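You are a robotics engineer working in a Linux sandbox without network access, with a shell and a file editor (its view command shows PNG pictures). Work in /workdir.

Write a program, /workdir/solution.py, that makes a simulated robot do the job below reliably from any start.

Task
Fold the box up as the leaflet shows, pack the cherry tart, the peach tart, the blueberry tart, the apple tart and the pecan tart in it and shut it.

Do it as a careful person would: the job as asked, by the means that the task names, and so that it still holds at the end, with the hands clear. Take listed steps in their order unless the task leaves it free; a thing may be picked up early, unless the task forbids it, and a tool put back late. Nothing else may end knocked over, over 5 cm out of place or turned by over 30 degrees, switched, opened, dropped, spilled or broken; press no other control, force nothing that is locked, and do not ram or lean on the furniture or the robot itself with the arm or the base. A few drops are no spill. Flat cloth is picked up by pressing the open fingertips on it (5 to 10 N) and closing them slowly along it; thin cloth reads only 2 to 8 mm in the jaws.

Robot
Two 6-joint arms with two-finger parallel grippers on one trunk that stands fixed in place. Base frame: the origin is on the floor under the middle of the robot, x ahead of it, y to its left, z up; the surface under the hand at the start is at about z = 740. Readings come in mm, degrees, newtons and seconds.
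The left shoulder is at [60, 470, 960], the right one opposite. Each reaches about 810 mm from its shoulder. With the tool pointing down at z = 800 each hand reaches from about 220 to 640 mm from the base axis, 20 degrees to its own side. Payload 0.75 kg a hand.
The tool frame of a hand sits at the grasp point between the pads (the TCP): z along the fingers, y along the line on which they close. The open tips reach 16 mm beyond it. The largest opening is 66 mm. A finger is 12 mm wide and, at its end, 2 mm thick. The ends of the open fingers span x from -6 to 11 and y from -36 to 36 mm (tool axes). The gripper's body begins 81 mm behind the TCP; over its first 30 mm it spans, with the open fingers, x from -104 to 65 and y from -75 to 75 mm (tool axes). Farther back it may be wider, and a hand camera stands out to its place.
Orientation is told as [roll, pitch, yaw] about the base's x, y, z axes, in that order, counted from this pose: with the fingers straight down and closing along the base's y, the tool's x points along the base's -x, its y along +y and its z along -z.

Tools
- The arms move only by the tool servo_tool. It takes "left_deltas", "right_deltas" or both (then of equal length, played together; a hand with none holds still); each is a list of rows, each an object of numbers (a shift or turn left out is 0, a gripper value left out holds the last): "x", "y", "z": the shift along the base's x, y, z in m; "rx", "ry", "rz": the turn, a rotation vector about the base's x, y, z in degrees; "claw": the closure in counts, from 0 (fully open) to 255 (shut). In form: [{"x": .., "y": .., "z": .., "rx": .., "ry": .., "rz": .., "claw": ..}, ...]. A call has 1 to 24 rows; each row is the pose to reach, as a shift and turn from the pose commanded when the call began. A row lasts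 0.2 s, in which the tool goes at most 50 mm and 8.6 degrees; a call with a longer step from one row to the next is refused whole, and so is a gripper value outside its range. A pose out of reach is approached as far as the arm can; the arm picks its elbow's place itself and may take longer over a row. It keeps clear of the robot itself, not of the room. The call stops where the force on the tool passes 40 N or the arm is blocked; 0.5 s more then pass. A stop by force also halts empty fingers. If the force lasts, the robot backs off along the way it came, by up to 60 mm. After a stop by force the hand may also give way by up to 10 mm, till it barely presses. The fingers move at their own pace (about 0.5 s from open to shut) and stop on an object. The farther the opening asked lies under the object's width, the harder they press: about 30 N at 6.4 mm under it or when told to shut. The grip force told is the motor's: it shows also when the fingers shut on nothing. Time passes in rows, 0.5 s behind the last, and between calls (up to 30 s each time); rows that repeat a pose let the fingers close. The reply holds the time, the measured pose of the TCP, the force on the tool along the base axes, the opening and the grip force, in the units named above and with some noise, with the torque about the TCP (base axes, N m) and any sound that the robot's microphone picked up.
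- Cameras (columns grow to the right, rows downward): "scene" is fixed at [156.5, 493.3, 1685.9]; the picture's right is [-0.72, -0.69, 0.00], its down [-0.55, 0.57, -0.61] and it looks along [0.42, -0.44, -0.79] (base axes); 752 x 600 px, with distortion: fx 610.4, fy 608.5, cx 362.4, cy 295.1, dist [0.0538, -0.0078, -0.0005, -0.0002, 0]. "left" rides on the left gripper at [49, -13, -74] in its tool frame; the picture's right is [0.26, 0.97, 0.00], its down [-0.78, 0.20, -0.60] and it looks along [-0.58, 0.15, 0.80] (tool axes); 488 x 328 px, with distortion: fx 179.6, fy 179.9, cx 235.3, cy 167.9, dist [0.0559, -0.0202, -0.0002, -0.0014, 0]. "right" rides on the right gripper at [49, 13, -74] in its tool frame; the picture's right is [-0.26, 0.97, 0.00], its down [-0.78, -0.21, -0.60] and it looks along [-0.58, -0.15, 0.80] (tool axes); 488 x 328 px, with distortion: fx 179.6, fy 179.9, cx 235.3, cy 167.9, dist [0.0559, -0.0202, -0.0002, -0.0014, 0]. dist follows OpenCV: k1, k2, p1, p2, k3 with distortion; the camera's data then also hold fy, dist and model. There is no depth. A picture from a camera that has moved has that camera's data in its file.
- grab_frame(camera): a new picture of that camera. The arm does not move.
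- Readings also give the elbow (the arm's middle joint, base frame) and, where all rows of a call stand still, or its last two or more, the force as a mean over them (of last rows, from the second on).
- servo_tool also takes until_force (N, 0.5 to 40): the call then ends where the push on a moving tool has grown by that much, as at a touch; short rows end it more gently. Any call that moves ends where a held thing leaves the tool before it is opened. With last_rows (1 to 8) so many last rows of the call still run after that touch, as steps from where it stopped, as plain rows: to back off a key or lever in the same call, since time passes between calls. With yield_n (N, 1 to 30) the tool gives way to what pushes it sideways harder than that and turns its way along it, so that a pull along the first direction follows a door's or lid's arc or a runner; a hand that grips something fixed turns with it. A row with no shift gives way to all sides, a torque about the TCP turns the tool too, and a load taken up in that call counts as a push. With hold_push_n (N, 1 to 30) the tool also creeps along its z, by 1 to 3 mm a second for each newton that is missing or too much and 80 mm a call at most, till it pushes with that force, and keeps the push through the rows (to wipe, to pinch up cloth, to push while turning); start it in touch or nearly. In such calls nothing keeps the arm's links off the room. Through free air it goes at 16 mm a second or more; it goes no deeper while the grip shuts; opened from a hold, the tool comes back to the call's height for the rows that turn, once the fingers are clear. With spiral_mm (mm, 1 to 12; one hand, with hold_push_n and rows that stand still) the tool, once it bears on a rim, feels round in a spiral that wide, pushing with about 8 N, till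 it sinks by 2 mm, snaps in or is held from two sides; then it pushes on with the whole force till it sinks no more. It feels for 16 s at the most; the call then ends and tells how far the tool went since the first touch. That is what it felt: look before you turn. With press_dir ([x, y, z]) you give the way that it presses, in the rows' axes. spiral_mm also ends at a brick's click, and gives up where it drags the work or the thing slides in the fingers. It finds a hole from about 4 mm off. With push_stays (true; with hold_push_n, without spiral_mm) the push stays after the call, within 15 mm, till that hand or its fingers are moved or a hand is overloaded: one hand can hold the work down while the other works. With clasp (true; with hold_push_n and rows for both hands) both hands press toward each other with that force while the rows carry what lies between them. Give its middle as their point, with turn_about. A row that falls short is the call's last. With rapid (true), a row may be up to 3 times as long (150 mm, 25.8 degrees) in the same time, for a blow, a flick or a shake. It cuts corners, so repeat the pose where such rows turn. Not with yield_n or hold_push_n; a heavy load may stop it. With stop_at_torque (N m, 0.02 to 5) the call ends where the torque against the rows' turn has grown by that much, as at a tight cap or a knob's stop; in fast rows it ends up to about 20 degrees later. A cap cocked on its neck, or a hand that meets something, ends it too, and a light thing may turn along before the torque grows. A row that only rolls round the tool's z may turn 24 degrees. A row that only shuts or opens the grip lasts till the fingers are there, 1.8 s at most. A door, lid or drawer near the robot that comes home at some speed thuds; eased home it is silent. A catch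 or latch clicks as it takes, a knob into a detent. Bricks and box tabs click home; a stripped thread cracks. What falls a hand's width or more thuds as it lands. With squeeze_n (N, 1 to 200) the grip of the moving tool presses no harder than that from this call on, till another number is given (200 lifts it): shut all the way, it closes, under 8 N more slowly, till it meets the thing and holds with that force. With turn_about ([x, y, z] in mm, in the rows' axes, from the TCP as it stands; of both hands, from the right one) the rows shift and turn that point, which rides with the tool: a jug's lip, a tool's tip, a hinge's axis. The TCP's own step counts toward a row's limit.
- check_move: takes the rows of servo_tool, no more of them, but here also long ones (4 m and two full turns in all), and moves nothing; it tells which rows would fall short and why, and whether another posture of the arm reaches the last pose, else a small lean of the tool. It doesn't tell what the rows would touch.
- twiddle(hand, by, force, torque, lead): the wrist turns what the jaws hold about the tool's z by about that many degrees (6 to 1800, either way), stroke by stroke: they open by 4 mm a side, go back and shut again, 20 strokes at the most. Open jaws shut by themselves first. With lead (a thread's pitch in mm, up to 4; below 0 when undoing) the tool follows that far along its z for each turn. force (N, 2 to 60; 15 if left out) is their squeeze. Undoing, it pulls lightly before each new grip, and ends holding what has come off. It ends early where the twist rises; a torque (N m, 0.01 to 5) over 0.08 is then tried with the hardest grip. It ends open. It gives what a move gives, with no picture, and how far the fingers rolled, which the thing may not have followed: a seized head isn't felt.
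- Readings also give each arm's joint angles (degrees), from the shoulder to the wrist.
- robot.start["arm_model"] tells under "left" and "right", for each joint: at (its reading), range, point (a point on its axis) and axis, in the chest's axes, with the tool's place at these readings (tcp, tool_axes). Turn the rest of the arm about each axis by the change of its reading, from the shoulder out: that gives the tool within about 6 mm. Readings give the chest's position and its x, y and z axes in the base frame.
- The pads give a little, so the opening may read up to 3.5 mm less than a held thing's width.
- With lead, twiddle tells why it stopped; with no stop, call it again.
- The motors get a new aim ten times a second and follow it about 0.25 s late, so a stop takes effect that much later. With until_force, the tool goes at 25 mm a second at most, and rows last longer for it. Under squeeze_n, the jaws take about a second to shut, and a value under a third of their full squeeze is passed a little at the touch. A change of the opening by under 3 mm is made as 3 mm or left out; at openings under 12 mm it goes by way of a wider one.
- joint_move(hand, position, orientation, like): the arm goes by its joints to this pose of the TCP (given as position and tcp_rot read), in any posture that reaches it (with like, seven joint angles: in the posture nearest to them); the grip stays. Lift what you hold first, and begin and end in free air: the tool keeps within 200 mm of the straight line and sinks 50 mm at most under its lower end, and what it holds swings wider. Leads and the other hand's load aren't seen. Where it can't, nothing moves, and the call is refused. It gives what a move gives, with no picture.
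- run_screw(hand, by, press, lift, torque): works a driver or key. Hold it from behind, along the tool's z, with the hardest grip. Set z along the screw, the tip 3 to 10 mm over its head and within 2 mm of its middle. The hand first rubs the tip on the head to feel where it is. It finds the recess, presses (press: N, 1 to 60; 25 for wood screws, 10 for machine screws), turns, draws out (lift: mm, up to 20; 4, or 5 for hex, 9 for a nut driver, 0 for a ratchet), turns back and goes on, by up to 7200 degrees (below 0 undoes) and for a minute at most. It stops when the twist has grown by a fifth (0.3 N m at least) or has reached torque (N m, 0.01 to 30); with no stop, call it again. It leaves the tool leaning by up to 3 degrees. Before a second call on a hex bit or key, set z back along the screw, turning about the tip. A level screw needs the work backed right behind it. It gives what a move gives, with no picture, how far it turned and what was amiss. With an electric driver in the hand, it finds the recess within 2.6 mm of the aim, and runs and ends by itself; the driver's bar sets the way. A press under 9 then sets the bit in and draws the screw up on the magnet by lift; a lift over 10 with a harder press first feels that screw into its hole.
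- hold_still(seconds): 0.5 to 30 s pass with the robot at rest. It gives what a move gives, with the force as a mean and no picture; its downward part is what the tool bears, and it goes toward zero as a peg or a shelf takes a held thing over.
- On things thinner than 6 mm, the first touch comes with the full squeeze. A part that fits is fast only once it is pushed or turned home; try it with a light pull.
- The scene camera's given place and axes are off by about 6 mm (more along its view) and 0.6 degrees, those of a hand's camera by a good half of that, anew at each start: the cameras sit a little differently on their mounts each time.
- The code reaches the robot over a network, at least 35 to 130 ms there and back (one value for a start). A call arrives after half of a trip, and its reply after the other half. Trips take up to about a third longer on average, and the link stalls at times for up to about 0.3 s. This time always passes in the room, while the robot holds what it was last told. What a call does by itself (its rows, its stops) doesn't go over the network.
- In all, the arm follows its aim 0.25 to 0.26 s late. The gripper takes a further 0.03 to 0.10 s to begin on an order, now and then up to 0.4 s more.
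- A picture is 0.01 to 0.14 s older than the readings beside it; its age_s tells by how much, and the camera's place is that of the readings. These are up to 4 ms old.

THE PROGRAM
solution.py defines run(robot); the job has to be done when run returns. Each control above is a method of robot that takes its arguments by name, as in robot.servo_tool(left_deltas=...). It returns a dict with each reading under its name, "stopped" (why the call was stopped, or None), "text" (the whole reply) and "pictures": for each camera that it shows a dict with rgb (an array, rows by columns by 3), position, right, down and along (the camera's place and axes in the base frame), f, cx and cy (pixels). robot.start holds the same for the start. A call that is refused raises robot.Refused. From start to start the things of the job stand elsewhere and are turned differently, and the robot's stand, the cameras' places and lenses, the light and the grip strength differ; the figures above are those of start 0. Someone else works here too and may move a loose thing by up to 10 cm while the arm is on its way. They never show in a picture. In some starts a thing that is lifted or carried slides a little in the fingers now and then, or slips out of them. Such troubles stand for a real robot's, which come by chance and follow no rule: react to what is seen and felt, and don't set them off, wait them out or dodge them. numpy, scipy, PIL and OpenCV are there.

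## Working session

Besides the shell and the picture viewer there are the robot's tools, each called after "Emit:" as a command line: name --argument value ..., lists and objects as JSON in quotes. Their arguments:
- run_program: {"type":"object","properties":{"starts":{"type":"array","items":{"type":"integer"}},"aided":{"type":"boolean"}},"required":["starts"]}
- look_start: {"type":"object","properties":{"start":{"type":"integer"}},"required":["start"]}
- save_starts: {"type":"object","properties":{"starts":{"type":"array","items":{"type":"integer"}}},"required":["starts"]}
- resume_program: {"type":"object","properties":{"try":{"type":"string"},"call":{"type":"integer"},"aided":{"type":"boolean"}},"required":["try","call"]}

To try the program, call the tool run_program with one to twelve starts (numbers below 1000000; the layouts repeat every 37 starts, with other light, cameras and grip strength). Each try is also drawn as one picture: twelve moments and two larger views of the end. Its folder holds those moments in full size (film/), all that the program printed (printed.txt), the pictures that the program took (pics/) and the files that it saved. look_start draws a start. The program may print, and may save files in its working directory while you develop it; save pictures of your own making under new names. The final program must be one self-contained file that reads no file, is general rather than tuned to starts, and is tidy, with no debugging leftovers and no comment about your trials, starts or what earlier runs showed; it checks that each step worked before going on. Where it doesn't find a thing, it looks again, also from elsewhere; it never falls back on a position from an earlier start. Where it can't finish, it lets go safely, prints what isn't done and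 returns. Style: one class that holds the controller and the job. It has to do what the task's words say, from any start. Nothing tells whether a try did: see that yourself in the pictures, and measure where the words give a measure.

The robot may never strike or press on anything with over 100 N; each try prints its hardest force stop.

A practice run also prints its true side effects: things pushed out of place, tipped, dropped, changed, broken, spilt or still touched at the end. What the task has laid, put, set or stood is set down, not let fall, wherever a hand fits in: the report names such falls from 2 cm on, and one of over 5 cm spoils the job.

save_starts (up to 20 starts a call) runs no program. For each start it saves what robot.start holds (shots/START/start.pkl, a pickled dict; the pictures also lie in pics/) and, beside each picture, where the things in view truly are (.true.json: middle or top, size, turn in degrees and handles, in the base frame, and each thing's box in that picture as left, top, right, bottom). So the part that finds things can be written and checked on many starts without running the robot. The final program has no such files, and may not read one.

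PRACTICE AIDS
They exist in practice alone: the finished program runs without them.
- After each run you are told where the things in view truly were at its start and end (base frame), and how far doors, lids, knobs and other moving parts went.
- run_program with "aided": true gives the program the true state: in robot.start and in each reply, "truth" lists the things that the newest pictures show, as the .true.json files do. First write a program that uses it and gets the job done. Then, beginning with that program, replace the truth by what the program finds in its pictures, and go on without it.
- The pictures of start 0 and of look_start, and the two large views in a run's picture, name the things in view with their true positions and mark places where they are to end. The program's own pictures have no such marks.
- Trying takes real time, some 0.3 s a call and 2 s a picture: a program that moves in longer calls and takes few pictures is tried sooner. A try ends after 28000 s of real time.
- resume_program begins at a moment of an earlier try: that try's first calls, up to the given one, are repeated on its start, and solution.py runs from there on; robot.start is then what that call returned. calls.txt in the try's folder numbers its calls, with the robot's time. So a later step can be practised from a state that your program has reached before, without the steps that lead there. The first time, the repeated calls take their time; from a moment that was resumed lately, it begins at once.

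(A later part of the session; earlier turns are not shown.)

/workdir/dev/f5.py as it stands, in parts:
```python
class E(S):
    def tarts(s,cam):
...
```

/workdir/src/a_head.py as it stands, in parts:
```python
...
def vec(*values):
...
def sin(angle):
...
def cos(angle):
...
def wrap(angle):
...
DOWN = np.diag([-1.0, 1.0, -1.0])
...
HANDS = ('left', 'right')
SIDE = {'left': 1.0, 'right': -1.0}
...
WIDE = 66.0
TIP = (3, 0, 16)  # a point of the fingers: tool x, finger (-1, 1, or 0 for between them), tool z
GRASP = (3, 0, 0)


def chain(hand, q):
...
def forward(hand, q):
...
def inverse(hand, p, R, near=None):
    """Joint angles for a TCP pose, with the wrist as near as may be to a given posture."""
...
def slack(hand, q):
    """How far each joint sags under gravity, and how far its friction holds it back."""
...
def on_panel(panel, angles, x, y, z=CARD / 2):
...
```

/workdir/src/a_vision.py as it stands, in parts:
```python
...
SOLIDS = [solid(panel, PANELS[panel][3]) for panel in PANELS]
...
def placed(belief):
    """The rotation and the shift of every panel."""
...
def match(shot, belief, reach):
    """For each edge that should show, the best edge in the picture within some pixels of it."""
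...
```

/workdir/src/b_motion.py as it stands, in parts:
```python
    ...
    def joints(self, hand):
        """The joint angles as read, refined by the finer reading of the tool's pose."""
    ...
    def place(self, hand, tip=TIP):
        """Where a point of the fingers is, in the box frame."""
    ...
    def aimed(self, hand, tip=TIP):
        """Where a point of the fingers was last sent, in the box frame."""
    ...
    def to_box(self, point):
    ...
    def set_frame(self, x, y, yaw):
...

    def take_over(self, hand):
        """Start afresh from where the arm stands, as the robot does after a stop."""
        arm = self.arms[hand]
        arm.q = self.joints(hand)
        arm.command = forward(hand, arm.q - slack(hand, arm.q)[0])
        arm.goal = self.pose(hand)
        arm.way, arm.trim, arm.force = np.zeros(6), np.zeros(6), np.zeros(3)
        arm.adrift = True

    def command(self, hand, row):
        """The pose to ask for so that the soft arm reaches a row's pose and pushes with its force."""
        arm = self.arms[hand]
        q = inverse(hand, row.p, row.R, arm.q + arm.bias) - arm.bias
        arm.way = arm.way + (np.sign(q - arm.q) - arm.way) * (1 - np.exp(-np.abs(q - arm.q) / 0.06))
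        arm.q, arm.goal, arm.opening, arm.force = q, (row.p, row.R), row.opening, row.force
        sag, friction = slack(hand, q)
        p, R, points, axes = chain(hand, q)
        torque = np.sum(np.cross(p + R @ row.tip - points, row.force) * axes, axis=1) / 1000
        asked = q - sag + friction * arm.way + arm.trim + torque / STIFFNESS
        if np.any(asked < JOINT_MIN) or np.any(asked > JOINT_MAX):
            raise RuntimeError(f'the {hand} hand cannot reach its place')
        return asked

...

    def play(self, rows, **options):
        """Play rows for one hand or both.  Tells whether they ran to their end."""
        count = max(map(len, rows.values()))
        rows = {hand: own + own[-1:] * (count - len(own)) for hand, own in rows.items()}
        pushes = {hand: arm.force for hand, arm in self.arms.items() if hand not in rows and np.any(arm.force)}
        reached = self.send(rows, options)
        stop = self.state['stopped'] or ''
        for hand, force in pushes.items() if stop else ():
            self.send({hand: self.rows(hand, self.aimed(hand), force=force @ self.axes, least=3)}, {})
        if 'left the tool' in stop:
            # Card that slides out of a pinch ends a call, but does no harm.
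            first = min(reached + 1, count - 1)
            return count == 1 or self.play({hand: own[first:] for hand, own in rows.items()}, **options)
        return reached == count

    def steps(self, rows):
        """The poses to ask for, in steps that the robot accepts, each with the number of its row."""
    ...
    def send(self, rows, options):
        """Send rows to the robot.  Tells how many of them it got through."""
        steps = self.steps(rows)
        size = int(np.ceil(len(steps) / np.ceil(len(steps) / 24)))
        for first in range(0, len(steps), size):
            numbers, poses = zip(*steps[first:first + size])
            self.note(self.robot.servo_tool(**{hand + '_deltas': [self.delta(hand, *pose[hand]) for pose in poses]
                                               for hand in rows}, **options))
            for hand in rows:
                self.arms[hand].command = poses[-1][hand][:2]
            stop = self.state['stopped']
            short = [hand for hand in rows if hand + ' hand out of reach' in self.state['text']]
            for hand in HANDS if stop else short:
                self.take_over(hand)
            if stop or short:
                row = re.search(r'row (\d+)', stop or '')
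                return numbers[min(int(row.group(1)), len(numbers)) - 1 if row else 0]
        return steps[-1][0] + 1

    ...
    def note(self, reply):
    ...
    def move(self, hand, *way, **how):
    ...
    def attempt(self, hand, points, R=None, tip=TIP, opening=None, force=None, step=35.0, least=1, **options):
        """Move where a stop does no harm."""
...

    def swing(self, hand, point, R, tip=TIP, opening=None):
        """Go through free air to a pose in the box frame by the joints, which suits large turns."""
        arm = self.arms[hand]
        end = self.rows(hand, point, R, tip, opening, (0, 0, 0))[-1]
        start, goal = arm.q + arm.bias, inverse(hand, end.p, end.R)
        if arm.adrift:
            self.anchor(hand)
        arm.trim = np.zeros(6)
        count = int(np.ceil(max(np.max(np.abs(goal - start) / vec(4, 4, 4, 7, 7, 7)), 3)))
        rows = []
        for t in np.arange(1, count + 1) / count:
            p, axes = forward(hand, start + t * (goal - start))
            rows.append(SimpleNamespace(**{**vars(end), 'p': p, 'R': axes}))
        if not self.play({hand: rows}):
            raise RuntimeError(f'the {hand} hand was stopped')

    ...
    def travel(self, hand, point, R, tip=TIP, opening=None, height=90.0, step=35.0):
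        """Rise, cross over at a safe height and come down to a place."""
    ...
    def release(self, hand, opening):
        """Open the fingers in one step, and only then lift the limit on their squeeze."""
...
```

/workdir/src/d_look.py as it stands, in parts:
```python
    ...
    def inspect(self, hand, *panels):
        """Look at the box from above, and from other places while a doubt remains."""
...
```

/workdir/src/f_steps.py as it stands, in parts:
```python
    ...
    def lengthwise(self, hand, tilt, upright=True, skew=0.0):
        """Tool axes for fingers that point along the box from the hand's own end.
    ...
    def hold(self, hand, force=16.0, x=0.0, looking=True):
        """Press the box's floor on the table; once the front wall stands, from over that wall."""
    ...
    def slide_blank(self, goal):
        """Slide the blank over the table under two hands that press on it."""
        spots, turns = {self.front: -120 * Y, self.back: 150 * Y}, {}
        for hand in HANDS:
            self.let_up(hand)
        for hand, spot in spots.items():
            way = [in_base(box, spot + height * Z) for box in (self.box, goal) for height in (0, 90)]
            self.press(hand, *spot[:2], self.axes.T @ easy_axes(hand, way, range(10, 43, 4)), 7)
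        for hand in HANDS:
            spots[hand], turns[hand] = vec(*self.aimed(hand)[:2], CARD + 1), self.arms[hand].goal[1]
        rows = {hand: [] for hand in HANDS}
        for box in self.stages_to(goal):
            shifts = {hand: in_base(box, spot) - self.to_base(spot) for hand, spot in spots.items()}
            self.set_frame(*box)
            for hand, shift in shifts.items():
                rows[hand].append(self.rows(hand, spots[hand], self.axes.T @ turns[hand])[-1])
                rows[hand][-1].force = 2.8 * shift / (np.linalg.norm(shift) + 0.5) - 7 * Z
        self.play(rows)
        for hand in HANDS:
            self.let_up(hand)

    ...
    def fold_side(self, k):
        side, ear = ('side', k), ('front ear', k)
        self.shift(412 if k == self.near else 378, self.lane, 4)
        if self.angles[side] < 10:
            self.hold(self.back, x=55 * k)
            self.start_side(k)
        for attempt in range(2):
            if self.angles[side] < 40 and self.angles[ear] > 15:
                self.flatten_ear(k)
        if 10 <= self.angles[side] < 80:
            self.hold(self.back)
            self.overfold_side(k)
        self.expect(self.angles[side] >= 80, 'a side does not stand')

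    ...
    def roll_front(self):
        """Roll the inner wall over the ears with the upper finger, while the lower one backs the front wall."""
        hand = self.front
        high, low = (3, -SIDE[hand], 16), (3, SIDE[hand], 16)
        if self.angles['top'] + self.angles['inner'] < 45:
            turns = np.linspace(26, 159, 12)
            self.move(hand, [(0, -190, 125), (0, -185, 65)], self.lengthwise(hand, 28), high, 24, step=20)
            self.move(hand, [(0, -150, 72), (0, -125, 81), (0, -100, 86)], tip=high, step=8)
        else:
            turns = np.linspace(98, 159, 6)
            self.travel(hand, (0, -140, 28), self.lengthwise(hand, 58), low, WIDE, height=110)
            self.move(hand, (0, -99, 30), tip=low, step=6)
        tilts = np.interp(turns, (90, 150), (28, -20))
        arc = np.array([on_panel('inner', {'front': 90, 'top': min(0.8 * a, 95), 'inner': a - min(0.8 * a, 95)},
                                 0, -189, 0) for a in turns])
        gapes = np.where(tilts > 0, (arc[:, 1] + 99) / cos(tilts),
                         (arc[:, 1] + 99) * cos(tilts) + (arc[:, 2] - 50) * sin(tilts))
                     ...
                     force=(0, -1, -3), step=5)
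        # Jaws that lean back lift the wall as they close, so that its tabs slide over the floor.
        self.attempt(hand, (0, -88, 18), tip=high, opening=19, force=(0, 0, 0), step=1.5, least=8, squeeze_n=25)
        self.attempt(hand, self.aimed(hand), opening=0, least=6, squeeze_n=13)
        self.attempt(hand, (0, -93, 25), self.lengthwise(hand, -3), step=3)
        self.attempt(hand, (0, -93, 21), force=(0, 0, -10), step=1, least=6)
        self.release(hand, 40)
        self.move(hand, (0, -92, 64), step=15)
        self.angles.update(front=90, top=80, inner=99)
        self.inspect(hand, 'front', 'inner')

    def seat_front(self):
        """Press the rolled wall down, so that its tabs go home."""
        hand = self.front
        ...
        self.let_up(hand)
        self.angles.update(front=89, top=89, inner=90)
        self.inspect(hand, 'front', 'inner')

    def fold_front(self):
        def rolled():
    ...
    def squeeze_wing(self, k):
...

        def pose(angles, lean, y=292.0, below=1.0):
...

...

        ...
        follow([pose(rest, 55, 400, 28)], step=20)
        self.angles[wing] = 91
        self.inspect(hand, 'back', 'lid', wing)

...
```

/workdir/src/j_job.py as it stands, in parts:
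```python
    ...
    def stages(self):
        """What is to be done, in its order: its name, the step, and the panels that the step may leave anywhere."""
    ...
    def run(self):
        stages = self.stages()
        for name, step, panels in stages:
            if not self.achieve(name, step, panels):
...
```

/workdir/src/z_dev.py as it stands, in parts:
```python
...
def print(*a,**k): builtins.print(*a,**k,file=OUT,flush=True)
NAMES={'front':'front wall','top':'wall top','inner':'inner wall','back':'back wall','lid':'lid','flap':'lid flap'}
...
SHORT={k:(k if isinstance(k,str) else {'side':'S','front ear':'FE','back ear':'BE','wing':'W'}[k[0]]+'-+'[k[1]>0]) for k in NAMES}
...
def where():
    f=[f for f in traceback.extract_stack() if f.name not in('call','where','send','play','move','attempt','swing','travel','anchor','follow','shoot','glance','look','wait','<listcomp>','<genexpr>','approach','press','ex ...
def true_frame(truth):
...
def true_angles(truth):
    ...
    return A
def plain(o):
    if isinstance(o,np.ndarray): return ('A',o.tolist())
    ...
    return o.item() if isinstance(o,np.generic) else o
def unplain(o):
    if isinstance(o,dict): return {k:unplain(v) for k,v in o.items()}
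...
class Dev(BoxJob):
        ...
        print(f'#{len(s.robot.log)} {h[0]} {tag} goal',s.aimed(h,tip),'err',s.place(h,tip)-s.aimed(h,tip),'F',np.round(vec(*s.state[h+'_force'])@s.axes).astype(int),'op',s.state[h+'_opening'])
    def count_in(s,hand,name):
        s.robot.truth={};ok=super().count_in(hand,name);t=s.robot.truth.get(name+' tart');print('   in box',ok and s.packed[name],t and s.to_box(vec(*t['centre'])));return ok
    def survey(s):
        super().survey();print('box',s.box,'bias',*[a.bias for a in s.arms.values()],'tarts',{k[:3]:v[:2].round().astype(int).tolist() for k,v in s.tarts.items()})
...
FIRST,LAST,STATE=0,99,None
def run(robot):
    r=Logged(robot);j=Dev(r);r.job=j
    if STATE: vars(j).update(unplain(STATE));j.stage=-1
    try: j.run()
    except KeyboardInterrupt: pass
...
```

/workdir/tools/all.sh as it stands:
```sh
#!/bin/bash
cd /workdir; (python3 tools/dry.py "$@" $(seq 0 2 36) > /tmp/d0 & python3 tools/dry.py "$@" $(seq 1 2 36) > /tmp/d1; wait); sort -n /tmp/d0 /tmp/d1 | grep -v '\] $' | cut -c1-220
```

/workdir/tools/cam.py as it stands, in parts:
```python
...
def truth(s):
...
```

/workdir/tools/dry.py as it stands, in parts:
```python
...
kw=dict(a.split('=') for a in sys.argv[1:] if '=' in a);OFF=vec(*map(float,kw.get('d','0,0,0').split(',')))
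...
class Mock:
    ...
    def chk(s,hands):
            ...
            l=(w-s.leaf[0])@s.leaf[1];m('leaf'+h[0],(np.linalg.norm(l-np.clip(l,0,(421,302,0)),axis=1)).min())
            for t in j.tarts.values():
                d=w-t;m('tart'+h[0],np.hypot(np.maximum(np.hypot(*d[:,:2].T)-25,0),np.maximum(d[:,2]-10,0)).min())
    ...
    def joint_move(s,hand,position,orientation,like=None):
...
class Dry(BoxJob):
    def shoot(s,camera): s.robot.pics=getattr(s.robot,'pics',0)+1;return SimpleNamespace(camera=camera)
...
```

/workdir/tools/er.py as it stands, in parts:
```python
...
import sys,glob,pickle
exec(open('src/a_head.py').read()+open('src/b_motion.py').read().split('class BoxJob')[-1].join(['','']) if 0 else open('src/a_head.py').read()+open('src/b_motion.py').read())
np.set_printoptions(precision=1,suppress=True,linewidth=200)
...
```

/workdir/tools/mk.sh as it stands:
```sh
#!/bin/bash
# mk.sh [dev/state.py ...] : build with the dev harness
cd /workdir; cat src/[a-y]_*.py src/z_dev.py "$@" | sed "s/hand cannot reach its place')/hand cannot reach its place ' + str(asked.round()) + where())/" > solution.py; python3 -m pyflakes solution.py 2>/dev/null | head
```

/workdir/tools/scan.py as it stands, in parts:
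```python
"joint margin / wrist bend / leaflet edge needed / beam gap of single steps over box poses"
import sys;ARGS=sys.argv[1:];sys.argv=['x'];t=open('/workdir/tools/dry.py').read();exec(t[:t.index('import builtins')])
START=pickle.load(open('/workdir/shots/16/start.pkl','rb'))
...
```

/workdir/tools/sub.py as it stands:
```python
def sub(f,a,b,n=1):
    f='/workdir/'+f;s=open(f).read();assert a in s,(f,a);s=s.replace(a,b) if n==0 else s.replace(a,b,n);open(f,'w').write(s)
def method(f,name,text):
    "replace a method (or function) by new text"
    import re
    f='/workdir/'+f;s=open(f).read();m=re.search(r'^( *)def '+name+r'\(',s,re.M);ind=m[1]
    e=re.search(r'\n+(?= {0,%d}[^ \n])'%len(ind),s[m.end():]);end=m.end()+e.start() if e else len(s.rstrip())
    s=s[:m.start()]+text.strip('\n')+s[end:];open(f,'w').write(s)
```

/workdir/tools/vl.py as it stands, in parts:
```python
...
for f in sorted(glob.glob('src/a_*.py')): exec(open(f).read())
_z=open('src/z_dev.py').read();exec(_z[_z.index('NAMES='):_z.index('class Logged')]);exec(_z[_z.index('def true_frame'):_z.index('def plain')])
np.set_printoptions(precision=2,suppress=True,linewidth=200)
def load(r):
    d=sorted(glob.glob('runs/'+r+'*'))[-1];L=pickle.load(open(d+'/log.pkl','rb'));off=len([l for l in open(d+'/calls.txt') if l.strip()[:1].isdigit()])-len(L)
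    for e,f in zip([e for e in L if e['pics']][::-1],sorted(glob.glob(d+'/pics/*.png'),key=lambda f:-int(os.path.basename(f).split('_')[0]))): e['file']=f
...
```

```bash
cd /workdir && cat > tools/rs.py <<'E'
"rs.py run stage [last] | rs.py run c=CALL [last]: write dev/state.py with the controller's state at a stage's start, or after a look (CALL = its last picture)"
import sys,glob,pickle,re,numpy as np
from types import SimpleNamespace
_z=open('/workdir/src/z_dev.py').read();exec(_z[_z.index('def plain'):_z.index('def unplain')])
run=sorted(glob.glob('/workdir/runs/'+sys.argv[1]+'*'))[-1];L=pickle.load(open(run+'/log.pkl','rb'));marks=pickle.load(open(run+'/marks.pkl','rb'))
if '=' in sys.argv[2]:
    n=int(sys.argv[2][2:]);k,_,S=[m for m in marks if m[1]<=n][-1];e=L[n-1];B=L[n]['belief'];assert e['kind']=='pic'
    S.update(plain(dict(state=e['r'],arms={h:SimpleNamespace(**a) for h,a in e['arms'].items()},box=B['box'],angles={p:B[p] for p in S['angles']})))
else:
    k=int(sys.argv[2]);(_,n,S),=[m for m in marks if m[0]==k]
total=len([l for l in open(run+'/calls.txt') if re.match(r'\s*\d',l)])
open('/workdir/dev/state.py','w').write(f'FIRST={k}\nLAST={sys.argv[3] if len(sys.argv)>3 else 99}\nSTATE='+repr(S)+'\n');print(run.split('/')[-1],'call',total-len(L)+n)
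E
cat > /tmp/e.py <<'E'
exec(open('/workdir/tools/sub.py').read())
sub('src/z_dev.py',"    if STATE: vars(j).update(unplain(STATE));j.stage=-1\n    try: j.run()","    if STATE: vars(j).update(unplain(STATE));j.stage=-1;j.set_frame(*j.box)\n    try: globals().get('experiment',Dev.run)(j)")
sub('src/z_dev.py',"    def count_in(s,hand,name):","""    def probe(s,tag=''):
        s.robot.truth={};s.shoot(s.front);s.shoot('scene');T=list(s.robot.truth.values());f=true_frame(T);A=true_angles(T)
        print(f'<{len(s.robot.log)-1}>',tag,*([np.r_[s.to_box(vec(*f[:2],0))[:2],wrap(f[2]-s.box[2])]] if f else []),*[f'{SHORT[p]}={A[p]:.0f}' for p in getattr(s,'watch',NAMES) if p in A],'err',s.place(s.front)-s.aimed(s.front),'F',s.push(s.front).round(),'op',s.state[s.front+'_opening'],s.state[s.front+'_grasp_force'])
    def count_in(s,hand,name):""")
method('src/b_motion.py','play','''
    def play(self, rows, **options):
        """Play rows for one hand or both.  Tells whether they ran to their end."""
        count = max(map(len, rows.values()))
        rows = {hand: own + own[-1:] * (count - len(own)) for hand, own in rows.items()}
        pushes = {hand: arm.force for hand, arm in self.arms.items() if hand not in rows and np.any(arm.force)}
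        reached, stop = self.send(rows, options)
        for hand, force in pushes.items() if stop else ():
            self.send({hand: self.rows(hand, self.aimed(hand), force=force @ self.axes, least=3)}, {})
        if 'left the tool' in stop:
            # Card that slides out of a pinch ends a call, but does no harm.
            first = min(reached + 1, count - 1)
            return count == 1 or self.play({hand: own[first:] for hand, own in rows.items()}, **options)
        return reached == count
''')
sub('src/b_motion.py','''Tells how many of them it got through."""''','''Tells how many of them it got through, and why it stopped."""''')
sub('src/b_motion.py',"stop = self.state['stopped']\n","stop = self.state['stopped'] or ''\n")
sub('src/b_motion.py',"stop or '')\n                return numbers[min(int(row.group(1)), len(numbers)) - 1 if row else 0]\n        return steps[-1][0] + 1","stop)\n                return numbers[min(int(row.group(1)), len(numbers)) - 1 if row else 0], stop\n        return steps[-1][0] + 1, ''")
method('src/b_motion.py','take_over','''
    def take_over(self, hand):
        """Start afresh from where the arm stands, with a commanded pose that is known exactly."""
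        arm = self.arms[hand]
        arm.q, arm.goal = self.joints(hand), self.pose(hand)
        arm.way, arm.force = np.zeros(6), np.zeros(3)
        arm.command = p, R = forward(hand, arm.q - slack(hand, arm.q)[0])
        self.note(self.robot.joint_move(
            hand=hand, position=p.tolist(), like=np.insert(arm.q, 2, 0).tolist(),
            orientation=Rotation.from_matrix(R @ DOWN).as_euler('xyz', degrees=True).tolist()))
''')
method('src/b_motion.py','anchor','')
method('src/b_motion.py','settle','')
sub('src/b_motion.py',' + arm.trim','')
method('src/b_motion.py','swing','''
    def swing(self, hand, point, R, tip=TIP, opening=None):
        """Go through free air to a pose in the box frame by the joints, which suits large turns."""
        arm = self.arms[hand]
        end = self.rows(hand, point, R, tip, opening, (0, 0, 0))[-1]
        start, goal = arm.q + arm.bias, inverse(hand, end.p, end.R)
        count = int(np.ceil(max(np.max(np.abs(goal - start) / vec(4, 4, 4, 7, 7, 7)), 3)))
        poses = [forward(hand, q) for q in np.linspace(start, goal, count + 1)]
        lows = np.array([(p + HULL @ axes.T)[:, 2].min() for p, axes in poses])
        dips = np.maximum(np.linspace(lows[0], lows[-1], count + 1) - lows, 0)
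        rows = [SimpleNamespace(**{**vars(end), 'p': p + dip * Z, 'R': axes}) for (p, axes), dip in zip(poses, dips)]
        if not self.play({hand: rows[1:]}):
            raise RuntimeError(f'the {hand} hand was stopped')
''')
sub('src/a_head.py',"GRASP = (3, 0, 0)\n","GRASP = (3, 0, 0)\nHULL = vec((3, -35, 16), (3, 35, 16), (0, -75, -81), (0, 75, -81), (-104, 0, -81), (65, 0, -81))  # of a hand\n")
sub('src/a_zclass.py',"        for hand in HANDS:\n            self.take_over(hand)\n","")
sub('src/j_job.py',"        stages = self.stages()\n","        for hand in HANDS:\n            self.take_over(hand)\n        stages = self.stages()\n")
sub('src/z_dev.py',"    def survey(s):","    def take_over(s,hand):\n        if not STATE or s.robot.log: super().take_over(hand)\n    def survey(s):")
sub('src/f_steps.py','''        # Jaws that lean back lift the wall as they close, so that its tabs slide over the floor.
        self.attempt(hand, (0, -88, 18), tip=high, opening=19, force=(0, 0, 0), step=1.5, least=8, squeeze_n=25)
        self.attempt(hand, self.aimed(hand), opening=0, least=6, squeeze_n=13)
        self.attempt(hand, (0, -93, 25), self.lengthwise(hand, -3), step=3)
        self.attempt(hand, (0, -93, 21), force=(0, 0, -10), step=1, least=6)
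        self.release(hand, 40)
        self.move(hand, (0, -92, 64), step=15)
        self.angles.update(front=90, top=80, inner=99)
        self.inspect(hand, 'front', 'inner')
''','''        self.lock_front()
        self.release(hand, np.clip(self.state[hand + '_opening'] + 20, 40, WIDE))
        self.move(hand, (0, -92, 64), step=15)
        self.angles.update(front=90, top=80, inner=99)
        self.inspect(hand, 'front', 'inner')

    def lock_front(self):
        """Pinch the rolled wall and work its inner layer down until the tabs click."""
        hand, self.clicked = self.front, False
        for push in (10, 14, 18):
            # Jaws that lean back lift the wall as they close, so that its tabs slide over the floor.
            self.attempt(hand, (0, -88, 18), self.lengthwise(hand, -20), (3, -SIDE[hand], 16), 19, (0, 0, 0),
                         step=1.5, least=8, squeeze_n=25)
            self.attempt(hand, self.aimed(hand), opening=0, least=6, squeeze_n=13)
            self.attempt(hand, (0, -93, 25), self.lengthwise(hand, -3), step=3)
            self.attempt(hand, (0, -93, 21), force=(0, 0, -push), step=1, least=6)
            if self.clicked or self.state[hand + '_opening'] > 14:
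                return
            self.release(hand, 24)
''')
import re
f='/workdir/src/b_motion.py';s=open(f).read();open(f,'w').write(re.sub(r'\n{3,}','\n\n',s))
# dry run: box clearance of swings
sub('tools/dry.py',"            for t in j.tarts.values():","""            if any(f.name=='swing' for f in traceback.extract_stack()) and j.box[0]:
                pb=j.to_box(w);PL=placed(j.angles);m('x'+h[0],min(((pb-PL[1][o])@PL[0][o]@pl[:,:3].T-pl[:,3]).max(1).min() for o,pl,_ in SOLIDS))
            for t in j.tarts.values():""")
sub('tools/dry.py',"c=4)","c=4,x=9)")
sub('tools/dry.py',"'anchor',","'take_over',")
sub('src/z_dev.py',"'anchor',","'take_over',")
E
python3 /tmp/e.py; python3 tools/dry.py 4 8 23 16
```

```text
4 [20, -20] 
8 [140, 105] inspect:gap=13 fold_wing:gap=14
23 [115, 65] 
16 [50, 20] 
```

```bash
cd /workdir && cat > /tmp/e.py <<'E'
exec(open('/workdir/tools/sub.py').read())
sub('src/b_motion.py','''        self.note(self.robot.joint_move(
            hand=hand, position=p.tolist(), like=np.insert(arm.q, 2, 0).tolist(),
            orientation=Rotation.from_matrix(R @ DOWN).as_euler('xyz', degrees=True).tolist()))
''','''        with suppress(self.robot.Refused):
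            self.note(self.robot.joint_move(
                hand=hand, position=p.tolist(), like=np.insert(arm.q, 2, 0).tolist(),
                orientation=Rotation.from_matrix(R @ DOWN).as_euler('xyz', degrees=True).tolist()))
''')
sub('src/a_head.py',"import re\n","import re\nfrom contextlib import suppress\n")
sub('tools/dry.py',"x=9)","x=int(kw.get('x',9)))")
E
python3 /tmp/e.py; python3 tools/dry.py x=40 4 8; sed -i 's/p + dip \* Z/p + 0 * dip * Z/' src/b_motion.py;  python3 tools/dry.py x=40 4 8; sed -i 's/p + 0 \* dip \* Z/p + dip * Z/' src/b_motion.py
```

```text
4 [20, -20] flatten_ear:xr=29 fold_side:xl=10 overfold_side:xr=34 slide_blank:xr=37 fold_ear:xr=19 fold_ear:xl=18 slip_beneath:xl=26 inspect:xr=36 seat_front:xr=37 slide_tray:xr=32 slip_beneath:xr=26 squeeze_wing:xl=19 inspect:xl=25 take:xl=33 put:xr=36 swing_lid:xl=38
8 [140, 105] flatten_ear:xl=29 fold_side:xr=10 overfold_side:xl=33 slide_blank:xl=37 fold_ear:xl=19 fold_ear:xr=18 slip_beneath:xr=26 inspect:xl=37 seat_front:xl=37 slide_tray:xl=32 slip_beneath:xl=26 squeeze_wing:xr=19 inspect:xr=25 inspect:gap=13 fold_wing:gap=14 take:xr=33 hover:xr=35 put:xl=35
4 [20, -20] flatten_ear:xr=26 fold_side:xl=10 overfold_side:xr=33 slide_blank:xr=37 fold_ear:xr=19 fold_ear:xl=18 slip_beneath:xl=25 inspect:xr=35 seat_front:xr=37 slide_tray:xr=30 slip_beneath:xr=26 squeeze_wing:xl=19 inspect:xl=6 take:xl=23 put:xr=36 swing_lid:xl=25
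8 [140, 105] flatten_ear:xl=29 fold_side:xr=10 overfold_side:xl=33 slide_blank:xl=36 fold_ear:xl=19 fold_ear:xr=18 slip_beneath:xr=26 inspect:xl=35 seat_front:xl=37 slide_tray:xl=31 slip_beneath:xl=26 squeeze_wing:xr=19 inspect:xr=6 inspect:gap=14 fold_wing:gap=15 take:xr=23 hover:xr=35 put:xl=35 swing_lid:xl=39
```

```bash
cd /workdir && python3 - <<'E'
exec(open('/workdir/tools/sub.py').read())
sub('src/f_steps.py',"        self.angles[wing] = 91\n","        self.angles.update({wing: 91, 'lid': max(rest['lid'], 3)})\n")
E
python3 tools/rs.py 061_start3 c=437 7; cat > dev/x1.py <<'E'
def experiment(s):
    s.watch=('front','top','inner',('front ear',1),('front ear',-1));hand=s.front
    s.set_frame(*s.box+vec(*s.axes[:2,:2]@(-1,-2),0));s.angles.update(top=50,inner=64)
    s.hold(s.back,looking=False);s.probe('held')
    high, low = (3, -SIDE[hand], 16), (3, SIDE[hand], 16)
    turns = np.linspace(98, 159, 6)
    s.travel(hand, (0, -140, 28), s.lengthwise(hand, 58), low, WIDE, height=110)
    s.move(hand, (0, -99, 30), tip=low, step=6);s.probe('raised')
    tilts = np.interp(turns, (90, 150), (28, -20))
    arc = np.array([on_panel('inner', {'front': 90, 'top': min(0.8 * a, 95), 'inner': a - min(0.8 * a, 95)},0, -189, 0) for a in turns])
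    gapes = np.where(tilts > 0, (arc[:, 1] + 99) / cos(tilts),(arc[:, 1] + 99) * cos(tilts) + (arc[:, 2] - 50) * sin(tilts))
    for a,p,t,g in zip(turns,arc,tilts,gapes):
        s.attempt(hand,p,s.lengthwise(hand,t),high,max(g,24),force=(0,-1,-3),step=5);s.probe(f'a {a:.0f} p {p} t {t:.0f} g {g:.0f}')
    s.attempt(hand, (0, -88, 18), s.lengthwise(hand, -20), high, 19, (0, 0, 0),step=1.5, least=8, squeeze_n=25);s.probe('closed')
E
tools/mk.sh dev/state.py dev/x1.py
```

```text
061_start3 call 437
```

Emit:
resume_program --try "061_start3" --call 437 --aided true

```text
start 3: the program ran to its end; ended at 690 s after 40 calls; force stops 0; side effects: tart box is still touched; tart box front is still touched; tart box roll is still touched; tart box inner is still touched; picture: runs/062_start3/film.png
truly, at the start (base frame, mm): box middle [401.0, 148.0, 741.0], turned 143.0 degrees; cherry tart middle [445.0, -520.0, 760.0], turned 2.0 degrees; box inside top [400.0, 147.0, 743.0], turned 143.0 degrees; peach tart middle [447.0, -430.0, 760.0], turned 42.0 degrees; blueberry tart middle [440.0, -340.0, 760.0], turned 82.0 degrees; apple tart middle [683.0, 447.0, 760.0], turned -128.0 degrees; pecan tart middle [598.0, 407.0, 760.0], turned -88.0 degrees; box back wall middle [328.0, 51.0, 741.0], turned to -0.0 degrees (shut 90.0, open 0.0); box right side middle [308.0, 217.0, 741.0], turned to 0.0 degrees (shut 90.0, open 0.0); box right back ear middle [236.0, 121.0, 741.0], turned to 0.0 degrees (shut 90.0, open 0.0); box left lid wing middle [342.0, -107.0, 741.0], turned to 0.0 degrees (shut 90.0, open 0.0); box left side middle [493.0, 79.0, 741.0], turned to 0.0 degrees (shut 90.0, open 0.0); box left back ear middle [421.0,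 -17.0, 741.0], turned to 0.0 degrees (shut 90.0, open 0.0); box lid flap middle [193.0, -130.0, 741.0], turned to 0.0 degrees (shut 90.0, open 0.0); box front wall middle [473.0, 245.0, 741.0], turned to -0.0 degrees (shut 90.0, open 0.0); box lid middle [259.0, -41.0, 741.0], turned to -0.0 degrees (shut 90.0, open 0.0)
truly, at the end (base frame, mm): box middle [390.0, 80.0, 742.0], turned 180.0 degrees; cherry tart middle [445.0, -520.0, 760.0], turned 2.0 degrees; box inside top [390.0, 78.0, 743.0], turned 180.0 degrees; peach tart middle [447.0, -430.0, 760.0], turned 42.0 degrees; blueberry tart middle [440.0, -340.0, 760.0], turned 82.0 degrees; apple tart middle [683.0, 447.0, 760.0], turned -128.0 degrees; pecan tart middle [598.0, 407.0, 760.0], turned -88.0 degrees; box inner wall middle [391.0, 167.0, 788.0], turned to 90.0 degrees (shut 90.0, open 0.0); box front wall middle [391.0, 184.0, 764.0], turned to 71.5 degrees (shut 90.0, open 0.0); box wall top middle [391.0, 191.0, 791.0], turned to 31.5 degrees (shut 90.0, open 0.0); box back wall middle [389.0, -41.0, 741.0], turned to 0.0 degrees (shut 90.0, open 0.0); box left front ear middle [453.0, 173.0, 765.0], turned to 88.7 degrees (shut 90.0, open 0.0); box left back ear middle [454.0, -16.0, 765.0], turned to 85.5 degrees (shut 90.0, open 0.0); box right back ear middle [325.0, -16.0, 766.0], turned to 84.8 degrees (shut 90.0, open 0.0); box right front ear middle [328.0, 174.0, 766.0], turned to 88.2 degrees (shut 90.0, open 0.0); box left side middle [481.0, 79.0, 766.0], turned to 90.3 degrees (shut 90.0, open 0.0)
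truly, parts that move: box back wall turns from 90 (shut) to 0 (open) degrees: -0 at the start, -0.2 to 1.6 on the way, 0 at the end; box right side turns from 90 (shut) to 0 (open) degrees: 0 at the start, 0 to 148.2 on the way, 89 at the end; box right back ear turns from 90 (shut) to 0 (open) degrees: 0 at the start, -34.6 to 146.1 on the way, 84.8 at the end; box left lid wing turns from 90 (shut) to 0 (open) degrees: 0 at the start, 0 to 0.1 on the way, 0.1 at the end; box left side turns from 90 (shut) to 0 (open) degrees: 0 at the start, 0 to 153.7 on the way, 90.3 at the end; box left back ear turns from 90 (shut) to 0 (open) degrees: 0 at the start, -55.1 to 147.6 on the way, 85.5 at the end; box lid flap turns from 90 (shut) to 0 (open) degrees: 0 at the start, 0 to 0 on the way, 0 at the end; box front wall turns from 90 (shut) to 0 (open) degrees: -0 at the start, -0 to 90.7 on the way, 71.5 at the end
```

```bash
cd /workdir; cat runs/062_start3/out.txt; python3 tools/pv.py $(grep -o '^<[0-9]*' runs/062_start3/out.txt | tr -d '<' | sed -n '1p;2p;3p;4p;5p;7p') r=062 c=3
```

```text
<5> held [-4.4 -3.8  0.4] front=52 top=50 inner=64 FE+=87 err [ 0.4 -1.4 -0.2] F [ 4. -3.  1.] op 66.1 0.1
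<10> raised [-4.4 -3.8  0.4] front=83 top=50 inner=64 FE+=89 err [-1.1 -2.8 -0.7] F [-4.  5. -2.] op 66.1 0.0
<13> a 98 p [  0.  -52.1  46.9] t 22 g 50 [-4.4 -3.8  0.4] front=70 top=50 inner=64 FE+=88 err [-1.4 -7.3 -4.7] F [-4.  6. -1.] op 51.3 0.9
   !15 experiment:1664 stopped in row 4 (left hand): the held thing left the tool; the comman
<20> a 110 p [  0.  -53.6  37.9] t 12 g 46 [-4.  -3.   0.2] front=72 top=46 inner=76 FE+=88 err [-0.8 -7.9 -4.7] F [-1.  2.  4.] op 45.2 4.0
   !22 experiment:1664 stopped in row 2 (left hand): the held thing left the tool; the comman
<27> a 122 p [  0.  -56.9  29.8] t 2 g 42 [-2.  -1.6  0.2] front=79 top=14 inner=111 err [ 0.8 -4.6 -3.5] F [ 2. -2.  5.] op 39.9 25.5
<30> a 135 p [  0.  -61.6  23.3] t -8 g 41 [-2.  -1.   0.2] front=73 top=27 inner=81 FE+=88 err [-0.7 -8.2 -0.4] F [-6.  7. -8.] op 42.2 9.9
<33> a 147 p [  0.  -67.6  18. ] t -17 g 40 [-2.  -0.8  0.2] front=74 top=31 inner=87 FE+=88 err [-0.8 -6.9 -1. ] F [-6.  8. -6.] op 41.4 12.9
<36> a 159 p [  0.  -74.6  14. ] t -20 g 35 [-2.2 -0.4 -0.1] front=72 top=32 inner=90 FE+=88 err [-1.2 -4.4  2. ] F [ -7.   8. -10.] op 41.0 31.8
<39> closed [-2.2 -0.4 -0.1] front=72 top=32 inner=90 FE+=88 err [-1.2  1.2  0.9] F [ 5. -8.  5.] op 41.0 31.3
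time 689.7 calls 40
```

View /workdir/v/a.png

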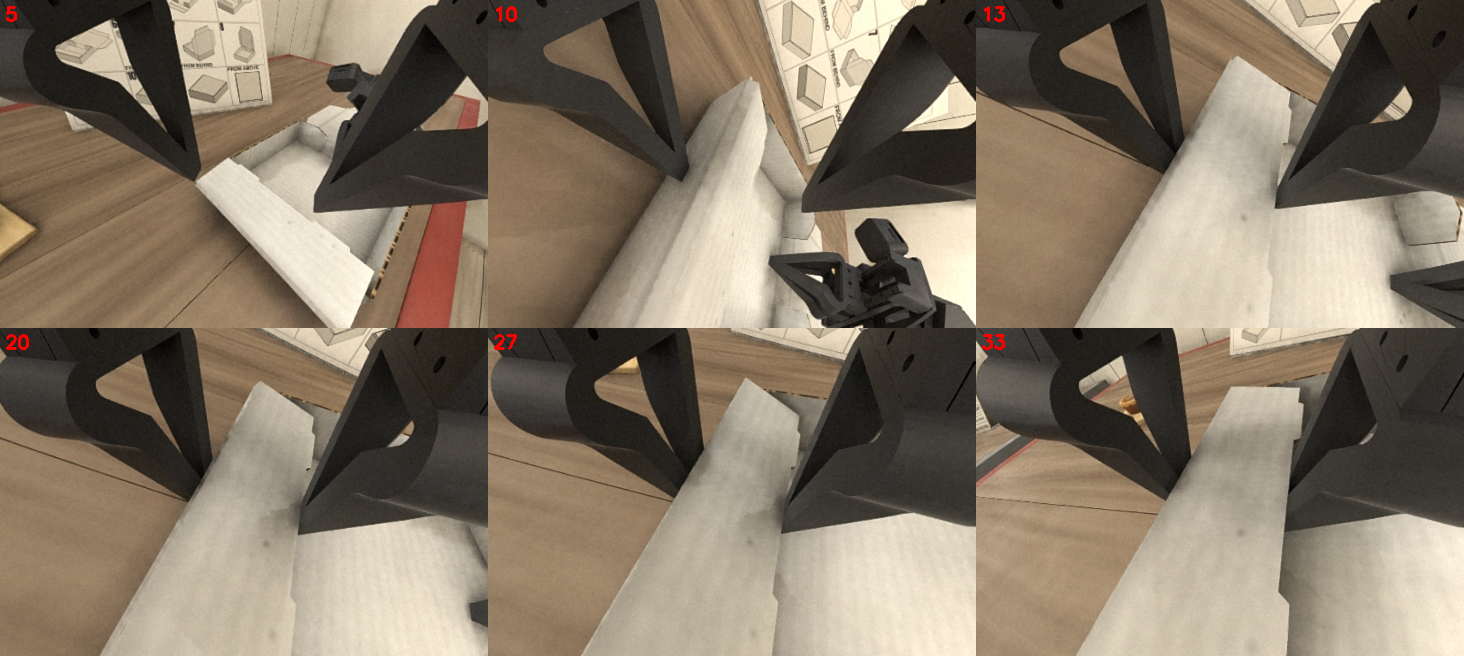

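```bash
cd /workdir && cat > dev/x1.py <<'E'
def experiment(s):
    s.watch=('front','top','inner');hand=s.front
    s.set_frame(*s.box+vec(*s.axes[:2,:2]@(-1,-2),0));s.angles.update(top=50,inner=64)
    s.hold(s.back,looking=False)
    high, low = (3, -SIDE[hand], 16), (3, SIDE[hand], 16)
    turns = np.linspace(110, 159, 5)
    s.travel(hand, (0, -140, 34), s.lengthwise(hand, 58), low, WIDE, height=110)
    s.move(hand, (0, -98, 34), tip=low, force=(0,5,0), step=6);s.probe('raised')
    s.move(hand, (0, -98, 32), s.lengthwise(hand, 22), low, 42, step=4);s.probe('over')
    tilts = np.interp(turns, (90, 150), (28, -20))
    arc = np.array([on_panel('inner', {'front': 90, 'top': 0.5*a, 'inner': 0.5*a},0, y, 0) for a,y in zip(turns,np.linspace(-181,-187,5))])
    gapes = np.where(tilts > 0, (arc[:, 1] + 99) / cos(tilts),(arc[:, 1] + 99) * cos(tilts) + (arc[:, 2] - 50) * sin(tilts))
    for a,p,t,g,f in zip(turns,arc,tilts,gapes,np.linspace((0,4,-1),(0,0,-3),5)):
        s.attempt(hand,p,s.lengthwise(hand,t),high,max(g,24),force=f,step=5);s.probe(f'a {a:.0f} p {p} t {t:.0f} g {g:.0f}')
    s.lock_front();s.probe('locked')
E
tools/mk.sh dev/state.py dev/x1.py
```

```text
(no output)
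```

Emit:
resume_program --try "061_start3" --call 437 --aided true

```text
start 3: the program ran to its end; ended at 704 s after 47 calls; force stops 0; side effects: tart box is still touched; tart box front is still touched; tart box inner is still touched; picture: runs/063_start3/film.png
truly, at the start (base frame, mm): box middle [401.0, 148.0, 741.0], turned 143.0 degrees; cherry tart middle [445.0, -520.0, 760.0], turned 2.0 degrees; box inside top [400.0, 147.0, 743.0], turned 143.0 degrees; peach tart middle [447.0, -430.0, 760.0], turned 42.0 degrees; blueberry tart middle [440.0, -340.0, 760.0], turned 82.0 degrees; apple tart middle [683.0, 447.0, 760.0], turned -128.0 degrees; pecan tart middle [598.0, 407.0, 760.0], turned -88.0 degrees; box back wall middle [328.0, 51.0, 741.0], turned to -0.0 degrees (shut 90.0, open 0.0); box right side middle [308.0, 217.0, 741.0], turned to 0.0 degrees (shut 90.0, open 0.0); box right back ear middle [236.0, 121.0, 741.0], turned to 0.0 degrees (shut 90.0, open 0.0); box left lid wing middle [342.0, -107.0, 741.0], turned to 0.0 degrees (shut 90.0, open 0.0); box left side middle [493.0, 79.0, 741.0], turned to 0.0 degrees (shut 90.0, open 0.0); box left back ear middle [421.0, -17.0, 741.0], turned to 0.0 degrees (shut 90.0, open 0.0); box lid flap middle [193.0, -130.0, 741.0], turned to 0.0 degrees (shut 90.0, open 0.0); box front wall middle [473.0, 245.0, 741.0], turned to -0.0 degrees (shut 90.0, open 0.0); box lid middle [259.0, -41.0, 741.0], turned to -0.0 degrees (shut 90.0, open 0.0)
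truly, at the end (base frame, mm): box middle [389.0, 78.0, 741.0], turned 180.0 degrees; cherry tart middle [445.0, -520.0, 760.0], turned 2.0 degrees; box inside top [389.0, 76.0, 743.0], turned 180.0 degrees; peach tart middle [447.0, -430.0, 760.0], turned 42.0 degrees; blueberry tart middle [440.0, -340.0, 760.0], turned 82.0 degrees; apple tart middle [683.0, 447.0, 760.0], turned -128.0 degrees; pecan tart middle [598.0, 407.0, 760.0], turned -88.0 degrees; box inner wall middle [389.0, 168.0, 767.0], turned to 99.9 degrees (shut 90.0, open 0.0); box front wall middle [389.0, 175.0, 766.0], turned to 89.9 degrees (shut 90.0, open 0.0); box wall top middle [389.0, 171.0, 790.0], turned to 80.5 degrees (shut 90.0, open 0.0); box back wall middle [388.0, -43.0, 742.0], turned to 0.0 degrees (shut 90.0, open 0.0); box left front ear middle [452.0, 171.0, 766.0], turned to 89.6 degrees (shut 90.0, open 0.0); box right back ear middle [323.0, -17.0, 766.0], turned to 84.7 degrees (shut 90.0, open 0.0); box left back ear middle [453.0, -18.0, 765.0], turned to 85.4 degrees (shut 90.0, open 0.0); box right side middle [297.0, 79.0, 766.0], turned to 89.0 degrees (shut 90.0, open 0.0); box left side middle [480.0, 77.0, 766.0], turned to 89.9 degrees (shut 90.0, open 0.0)
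truly, parts that move: box back wall turns from 90 (shut) to 0 (open) degrees: -0 at the start, -0 to 0.8 on the way, 0 at the end; box right side turns from 90 (shut) to 0 (open) degrees: 0 at the start, 0 to 89.2 on the way, 89 at the end; box right back ear turns from 90 (shut) to 0 (open) degrees: 0 at the start, 0 to 84.8 on the way, 84.7 at the end; box left lid wing turns from 90 (shut) to 0 (open) degrees: 0 at the start, 0 to 0 on the way, 0 at the end; box left side turns from 90 (shut) to 0 (open) degrees: 0 at the start, 0 to 90.4 on the way, 89.9 at the end; box left back ear turns from 90 (shut) to 0 (open) degrees: 0 at the start, 0 to 85.5 on the way, 85.4 at the end; box lid flap turns from 90 (shut) to 0 (open) degrees: 0 at the start, 0 to 0 on the way, 0 at the end; box front wall turns from 90 (shut) to 0 (open) degrees: -0 at the start, -0 to 91 on the way, 89.9 at the end
```

```bash
cd /workdir; cat runs/063_start3/out.txt; python3 tools/lg.py 063 28 80 | cut -c1-130
```

```text
<8> raised [-4.6 -3.   0.2] front=91 top=50 inner=63 err [5.2 0.8 0.1] F [ -7.  22. -10.] op 66.1 0.0
<11> over [-5.  -2.6  0.2] front=91 top=50 inner=63 err [ 5.9  2.2 -2.1] F [-7. 16. -3.] op 43.3 4.9
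<14> a 110 p [  0.  -62.3  44.6] t 12 g 37 [-5.  -2.6  0.2] front=91 top=50 inner=67 err [ 5.5  2.6 -4.7] F [-5. 12.  0.] op 38.0 3.6
   !16 experiment:1665 stopped in row 2 (left hand): the held thing left the tool; the comman
<21> a 122 p [  0.  -63.2  37.3] t 2 g 36 [-4.2  3.2 -0.2] front=87 top=57 inner=68 err [ 4.8  5.9 -1.6] F [-2.  3.  4.] op 37.2 1.0
<24> a 134 p [  0.  -65.7  30.2] t -8 g 36 [-4.2  3.6 -0.1] front=85 top=63 inner=74 err [ 4.4  5.5 -0.8] F [-4.  5. -3.] op 37.2 0.8
<27> a 147 p [  0.  -69.8  23.5] t -17 g 36 [-4.   3.8 -0.2] front=87 top=64 inner=85 err [ 4.2  5.2 -1. ] F [-6.  4. -3.] op 37.2 0.9
<30> a 159 p [  0.  -75.4  17.8] t -20 g 33 [-4.   3.8 -0.2] front=88 top=74 inner=92 err [ 3.3  2.5 -1.9] F [-5.  4. -3.] op 34.6 0.1
   !32 lock_front:1213 stopped in row 9 (left hand): the held thing left the tool; the comman
   !45 lock_front:1217 heard: click, click
<46> locked [-0.4  1.2 -0.2] front=90 top=80 inner=100 err [2.2 3.7 0.4] F [  3.  -6. -15.] op 9.1 12.5
time 704.2 calls 47
29 experiment:1665 l [ -0. -91.  23.] err [3.3, 2.5, -1.9] F [ 5. -4.  3.] op 33/34.6 g 0.1 r [ 1. 62.  2.] err [1.9, 1.8, 0.0] F 
32 lock_front:1213 l [  0. -97.  21.] err [0.8, 5.5, 2.7] F [ 3. -3. -1.] op 19/19.0 g 0.4
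33 lock_front:1213 l [  1. -91.  24.] err [-0.1, 0.0, 0.1] F [ 1.  0. -1.] op 19/19.0 g 0.5
34 lock_front:1213 r [ 4. 64.  2.] err [-0.1, -0.0, 0.0] F [ 1.  1. -1.] op 0/0.0 g 25.8
35 lock_front:1213 r [ 4. 64.  2.] err [1.1, 1.2, 0.3] F [-5. -7. 11.] op 0/0.0 g 25.1
36 lock_front:1213 l [  0. -97.  21.] err [0.9, 6.0, 2.7] F [1. 6. 5.] op 19/19.4 g 1.7
37 lock_front:1215 l [  0. -97.  21.] err [1.2, 5.5, 1.9] F [-1.  9.  8.] op 0/15.2 g 12.2
38 lock_front:1216 l [  0. -93.  25.] err [1.5, 4.5, -1.1] F [-5.  8. -6.] op 0/8.7 g 10.6
39 lock_front:1217 l [  0. -93.  21.] err [1.9, 4.1, 1.0] F [ 1.  4. 14.] op 0/9.1 g 11.9
40 release:841 l [  2. -89.  22.] err [3.3, -1.0, -6.6] F [ 4. -3. -1.] op 24/23.9 g 0.0
42 lock_front:1213 l [  0. -97.  21.] err [0.4, 4.5, 1.7] F [ 5. -2.  2.] op 19/18.6 g 1.1
43 lock_front:1215 l [  0. -97.  21.] err [0.7, 5.4, 1.6] F [ 5. -2.  2.] op 0/15.6 g 10.7
44 lock_front:1216 l [  0. -93.  25.] err [1.2, 4.0, 0.4] F [-6. 10. -5.] op 0/9.1 g 11.9
45 lock_front:1217 l [  0. -93.  21.] err [2.2, 3.7, 0.4] F [-3.  6. 15.] op 0/9.1 g 12.5
```

```bash
cd /workdir && cat > /tmp/e.py <<'E'
exec(open('/workdir/tools/sub.py').read())
sub('src/f_steps.py','''            turns = np.linspace(26, 159, 12)
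''','''            turns, reaches = np.linspace(26, 159, 12), np.full(12, -189)
''')
sub('src/f_steps.py','''            turns = np.linspace(98, 159, 6)
            self.travel(hand, (0, -140, 28), self.lengthwise(hand, 58), low, WIDE, height=110)
            self.move(hand, (0, -99, 30), tip=low, step=6)
''','''            turns, reaches = np.linspace(110, 159, 5), np.linspace(-180, -187, 5)
            self.travel(hand, (0, -140, 34), self.lengthwise(hand, 58), low, WIDE, height=110)
            self.move(hand, (0, -100, 34), tip=low, force=3 * Y, step=6)
            self.move(hand, (0, -100, 32), self.lengthwise(hand, 22), low, 42, step=4)
''')
sub('src/f_steps.py',"0, -189, 0) for a in turns])","0, y, 0) for a, y in zip(turns, reaches)])")
sub('src/f_steps.py','''            self.hold(self.back)
        if not rolled():
''','''            self.hold(self.back, looking=False)
        if not rolled():
''')
sub('src/f_steps.py','''        self.angles.update(front=90, top=80, inner=99)
        self.inspect(hand, 'front', 'inner')
''','''        self.check_front()
''')
sub('src/f_steps.py','''        self.angles.update(front=89, top=89, inner=90)
        self.inspect(hand, 'front', 'inner')
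''','''        self.check_front()

    def check_front(self):
        """See how the rolled wall stands.  Its narrow top cannot be made out, but goes with the rest."""
        self.angles.update(front=89, top=87, inner=92)
        self.inspect(self.front, 'front', 'inner')
        if self.angles['front'] < 80:
            self.angles.update(top=45, inner=60)
            self.inspect(self.front, 'front', 'inner')
''')
E
python3 /tmp/e.py; tools/all.sh; tools/mk.sh
```

```text
1 [140, 100] inspect:gap=11 fold_wing:gap=13
8 [140, 105] inspect:gap=11 fold_wing:gap=13
15 [135, 80] inspect:gap=15 fold_wing:gap=17
```

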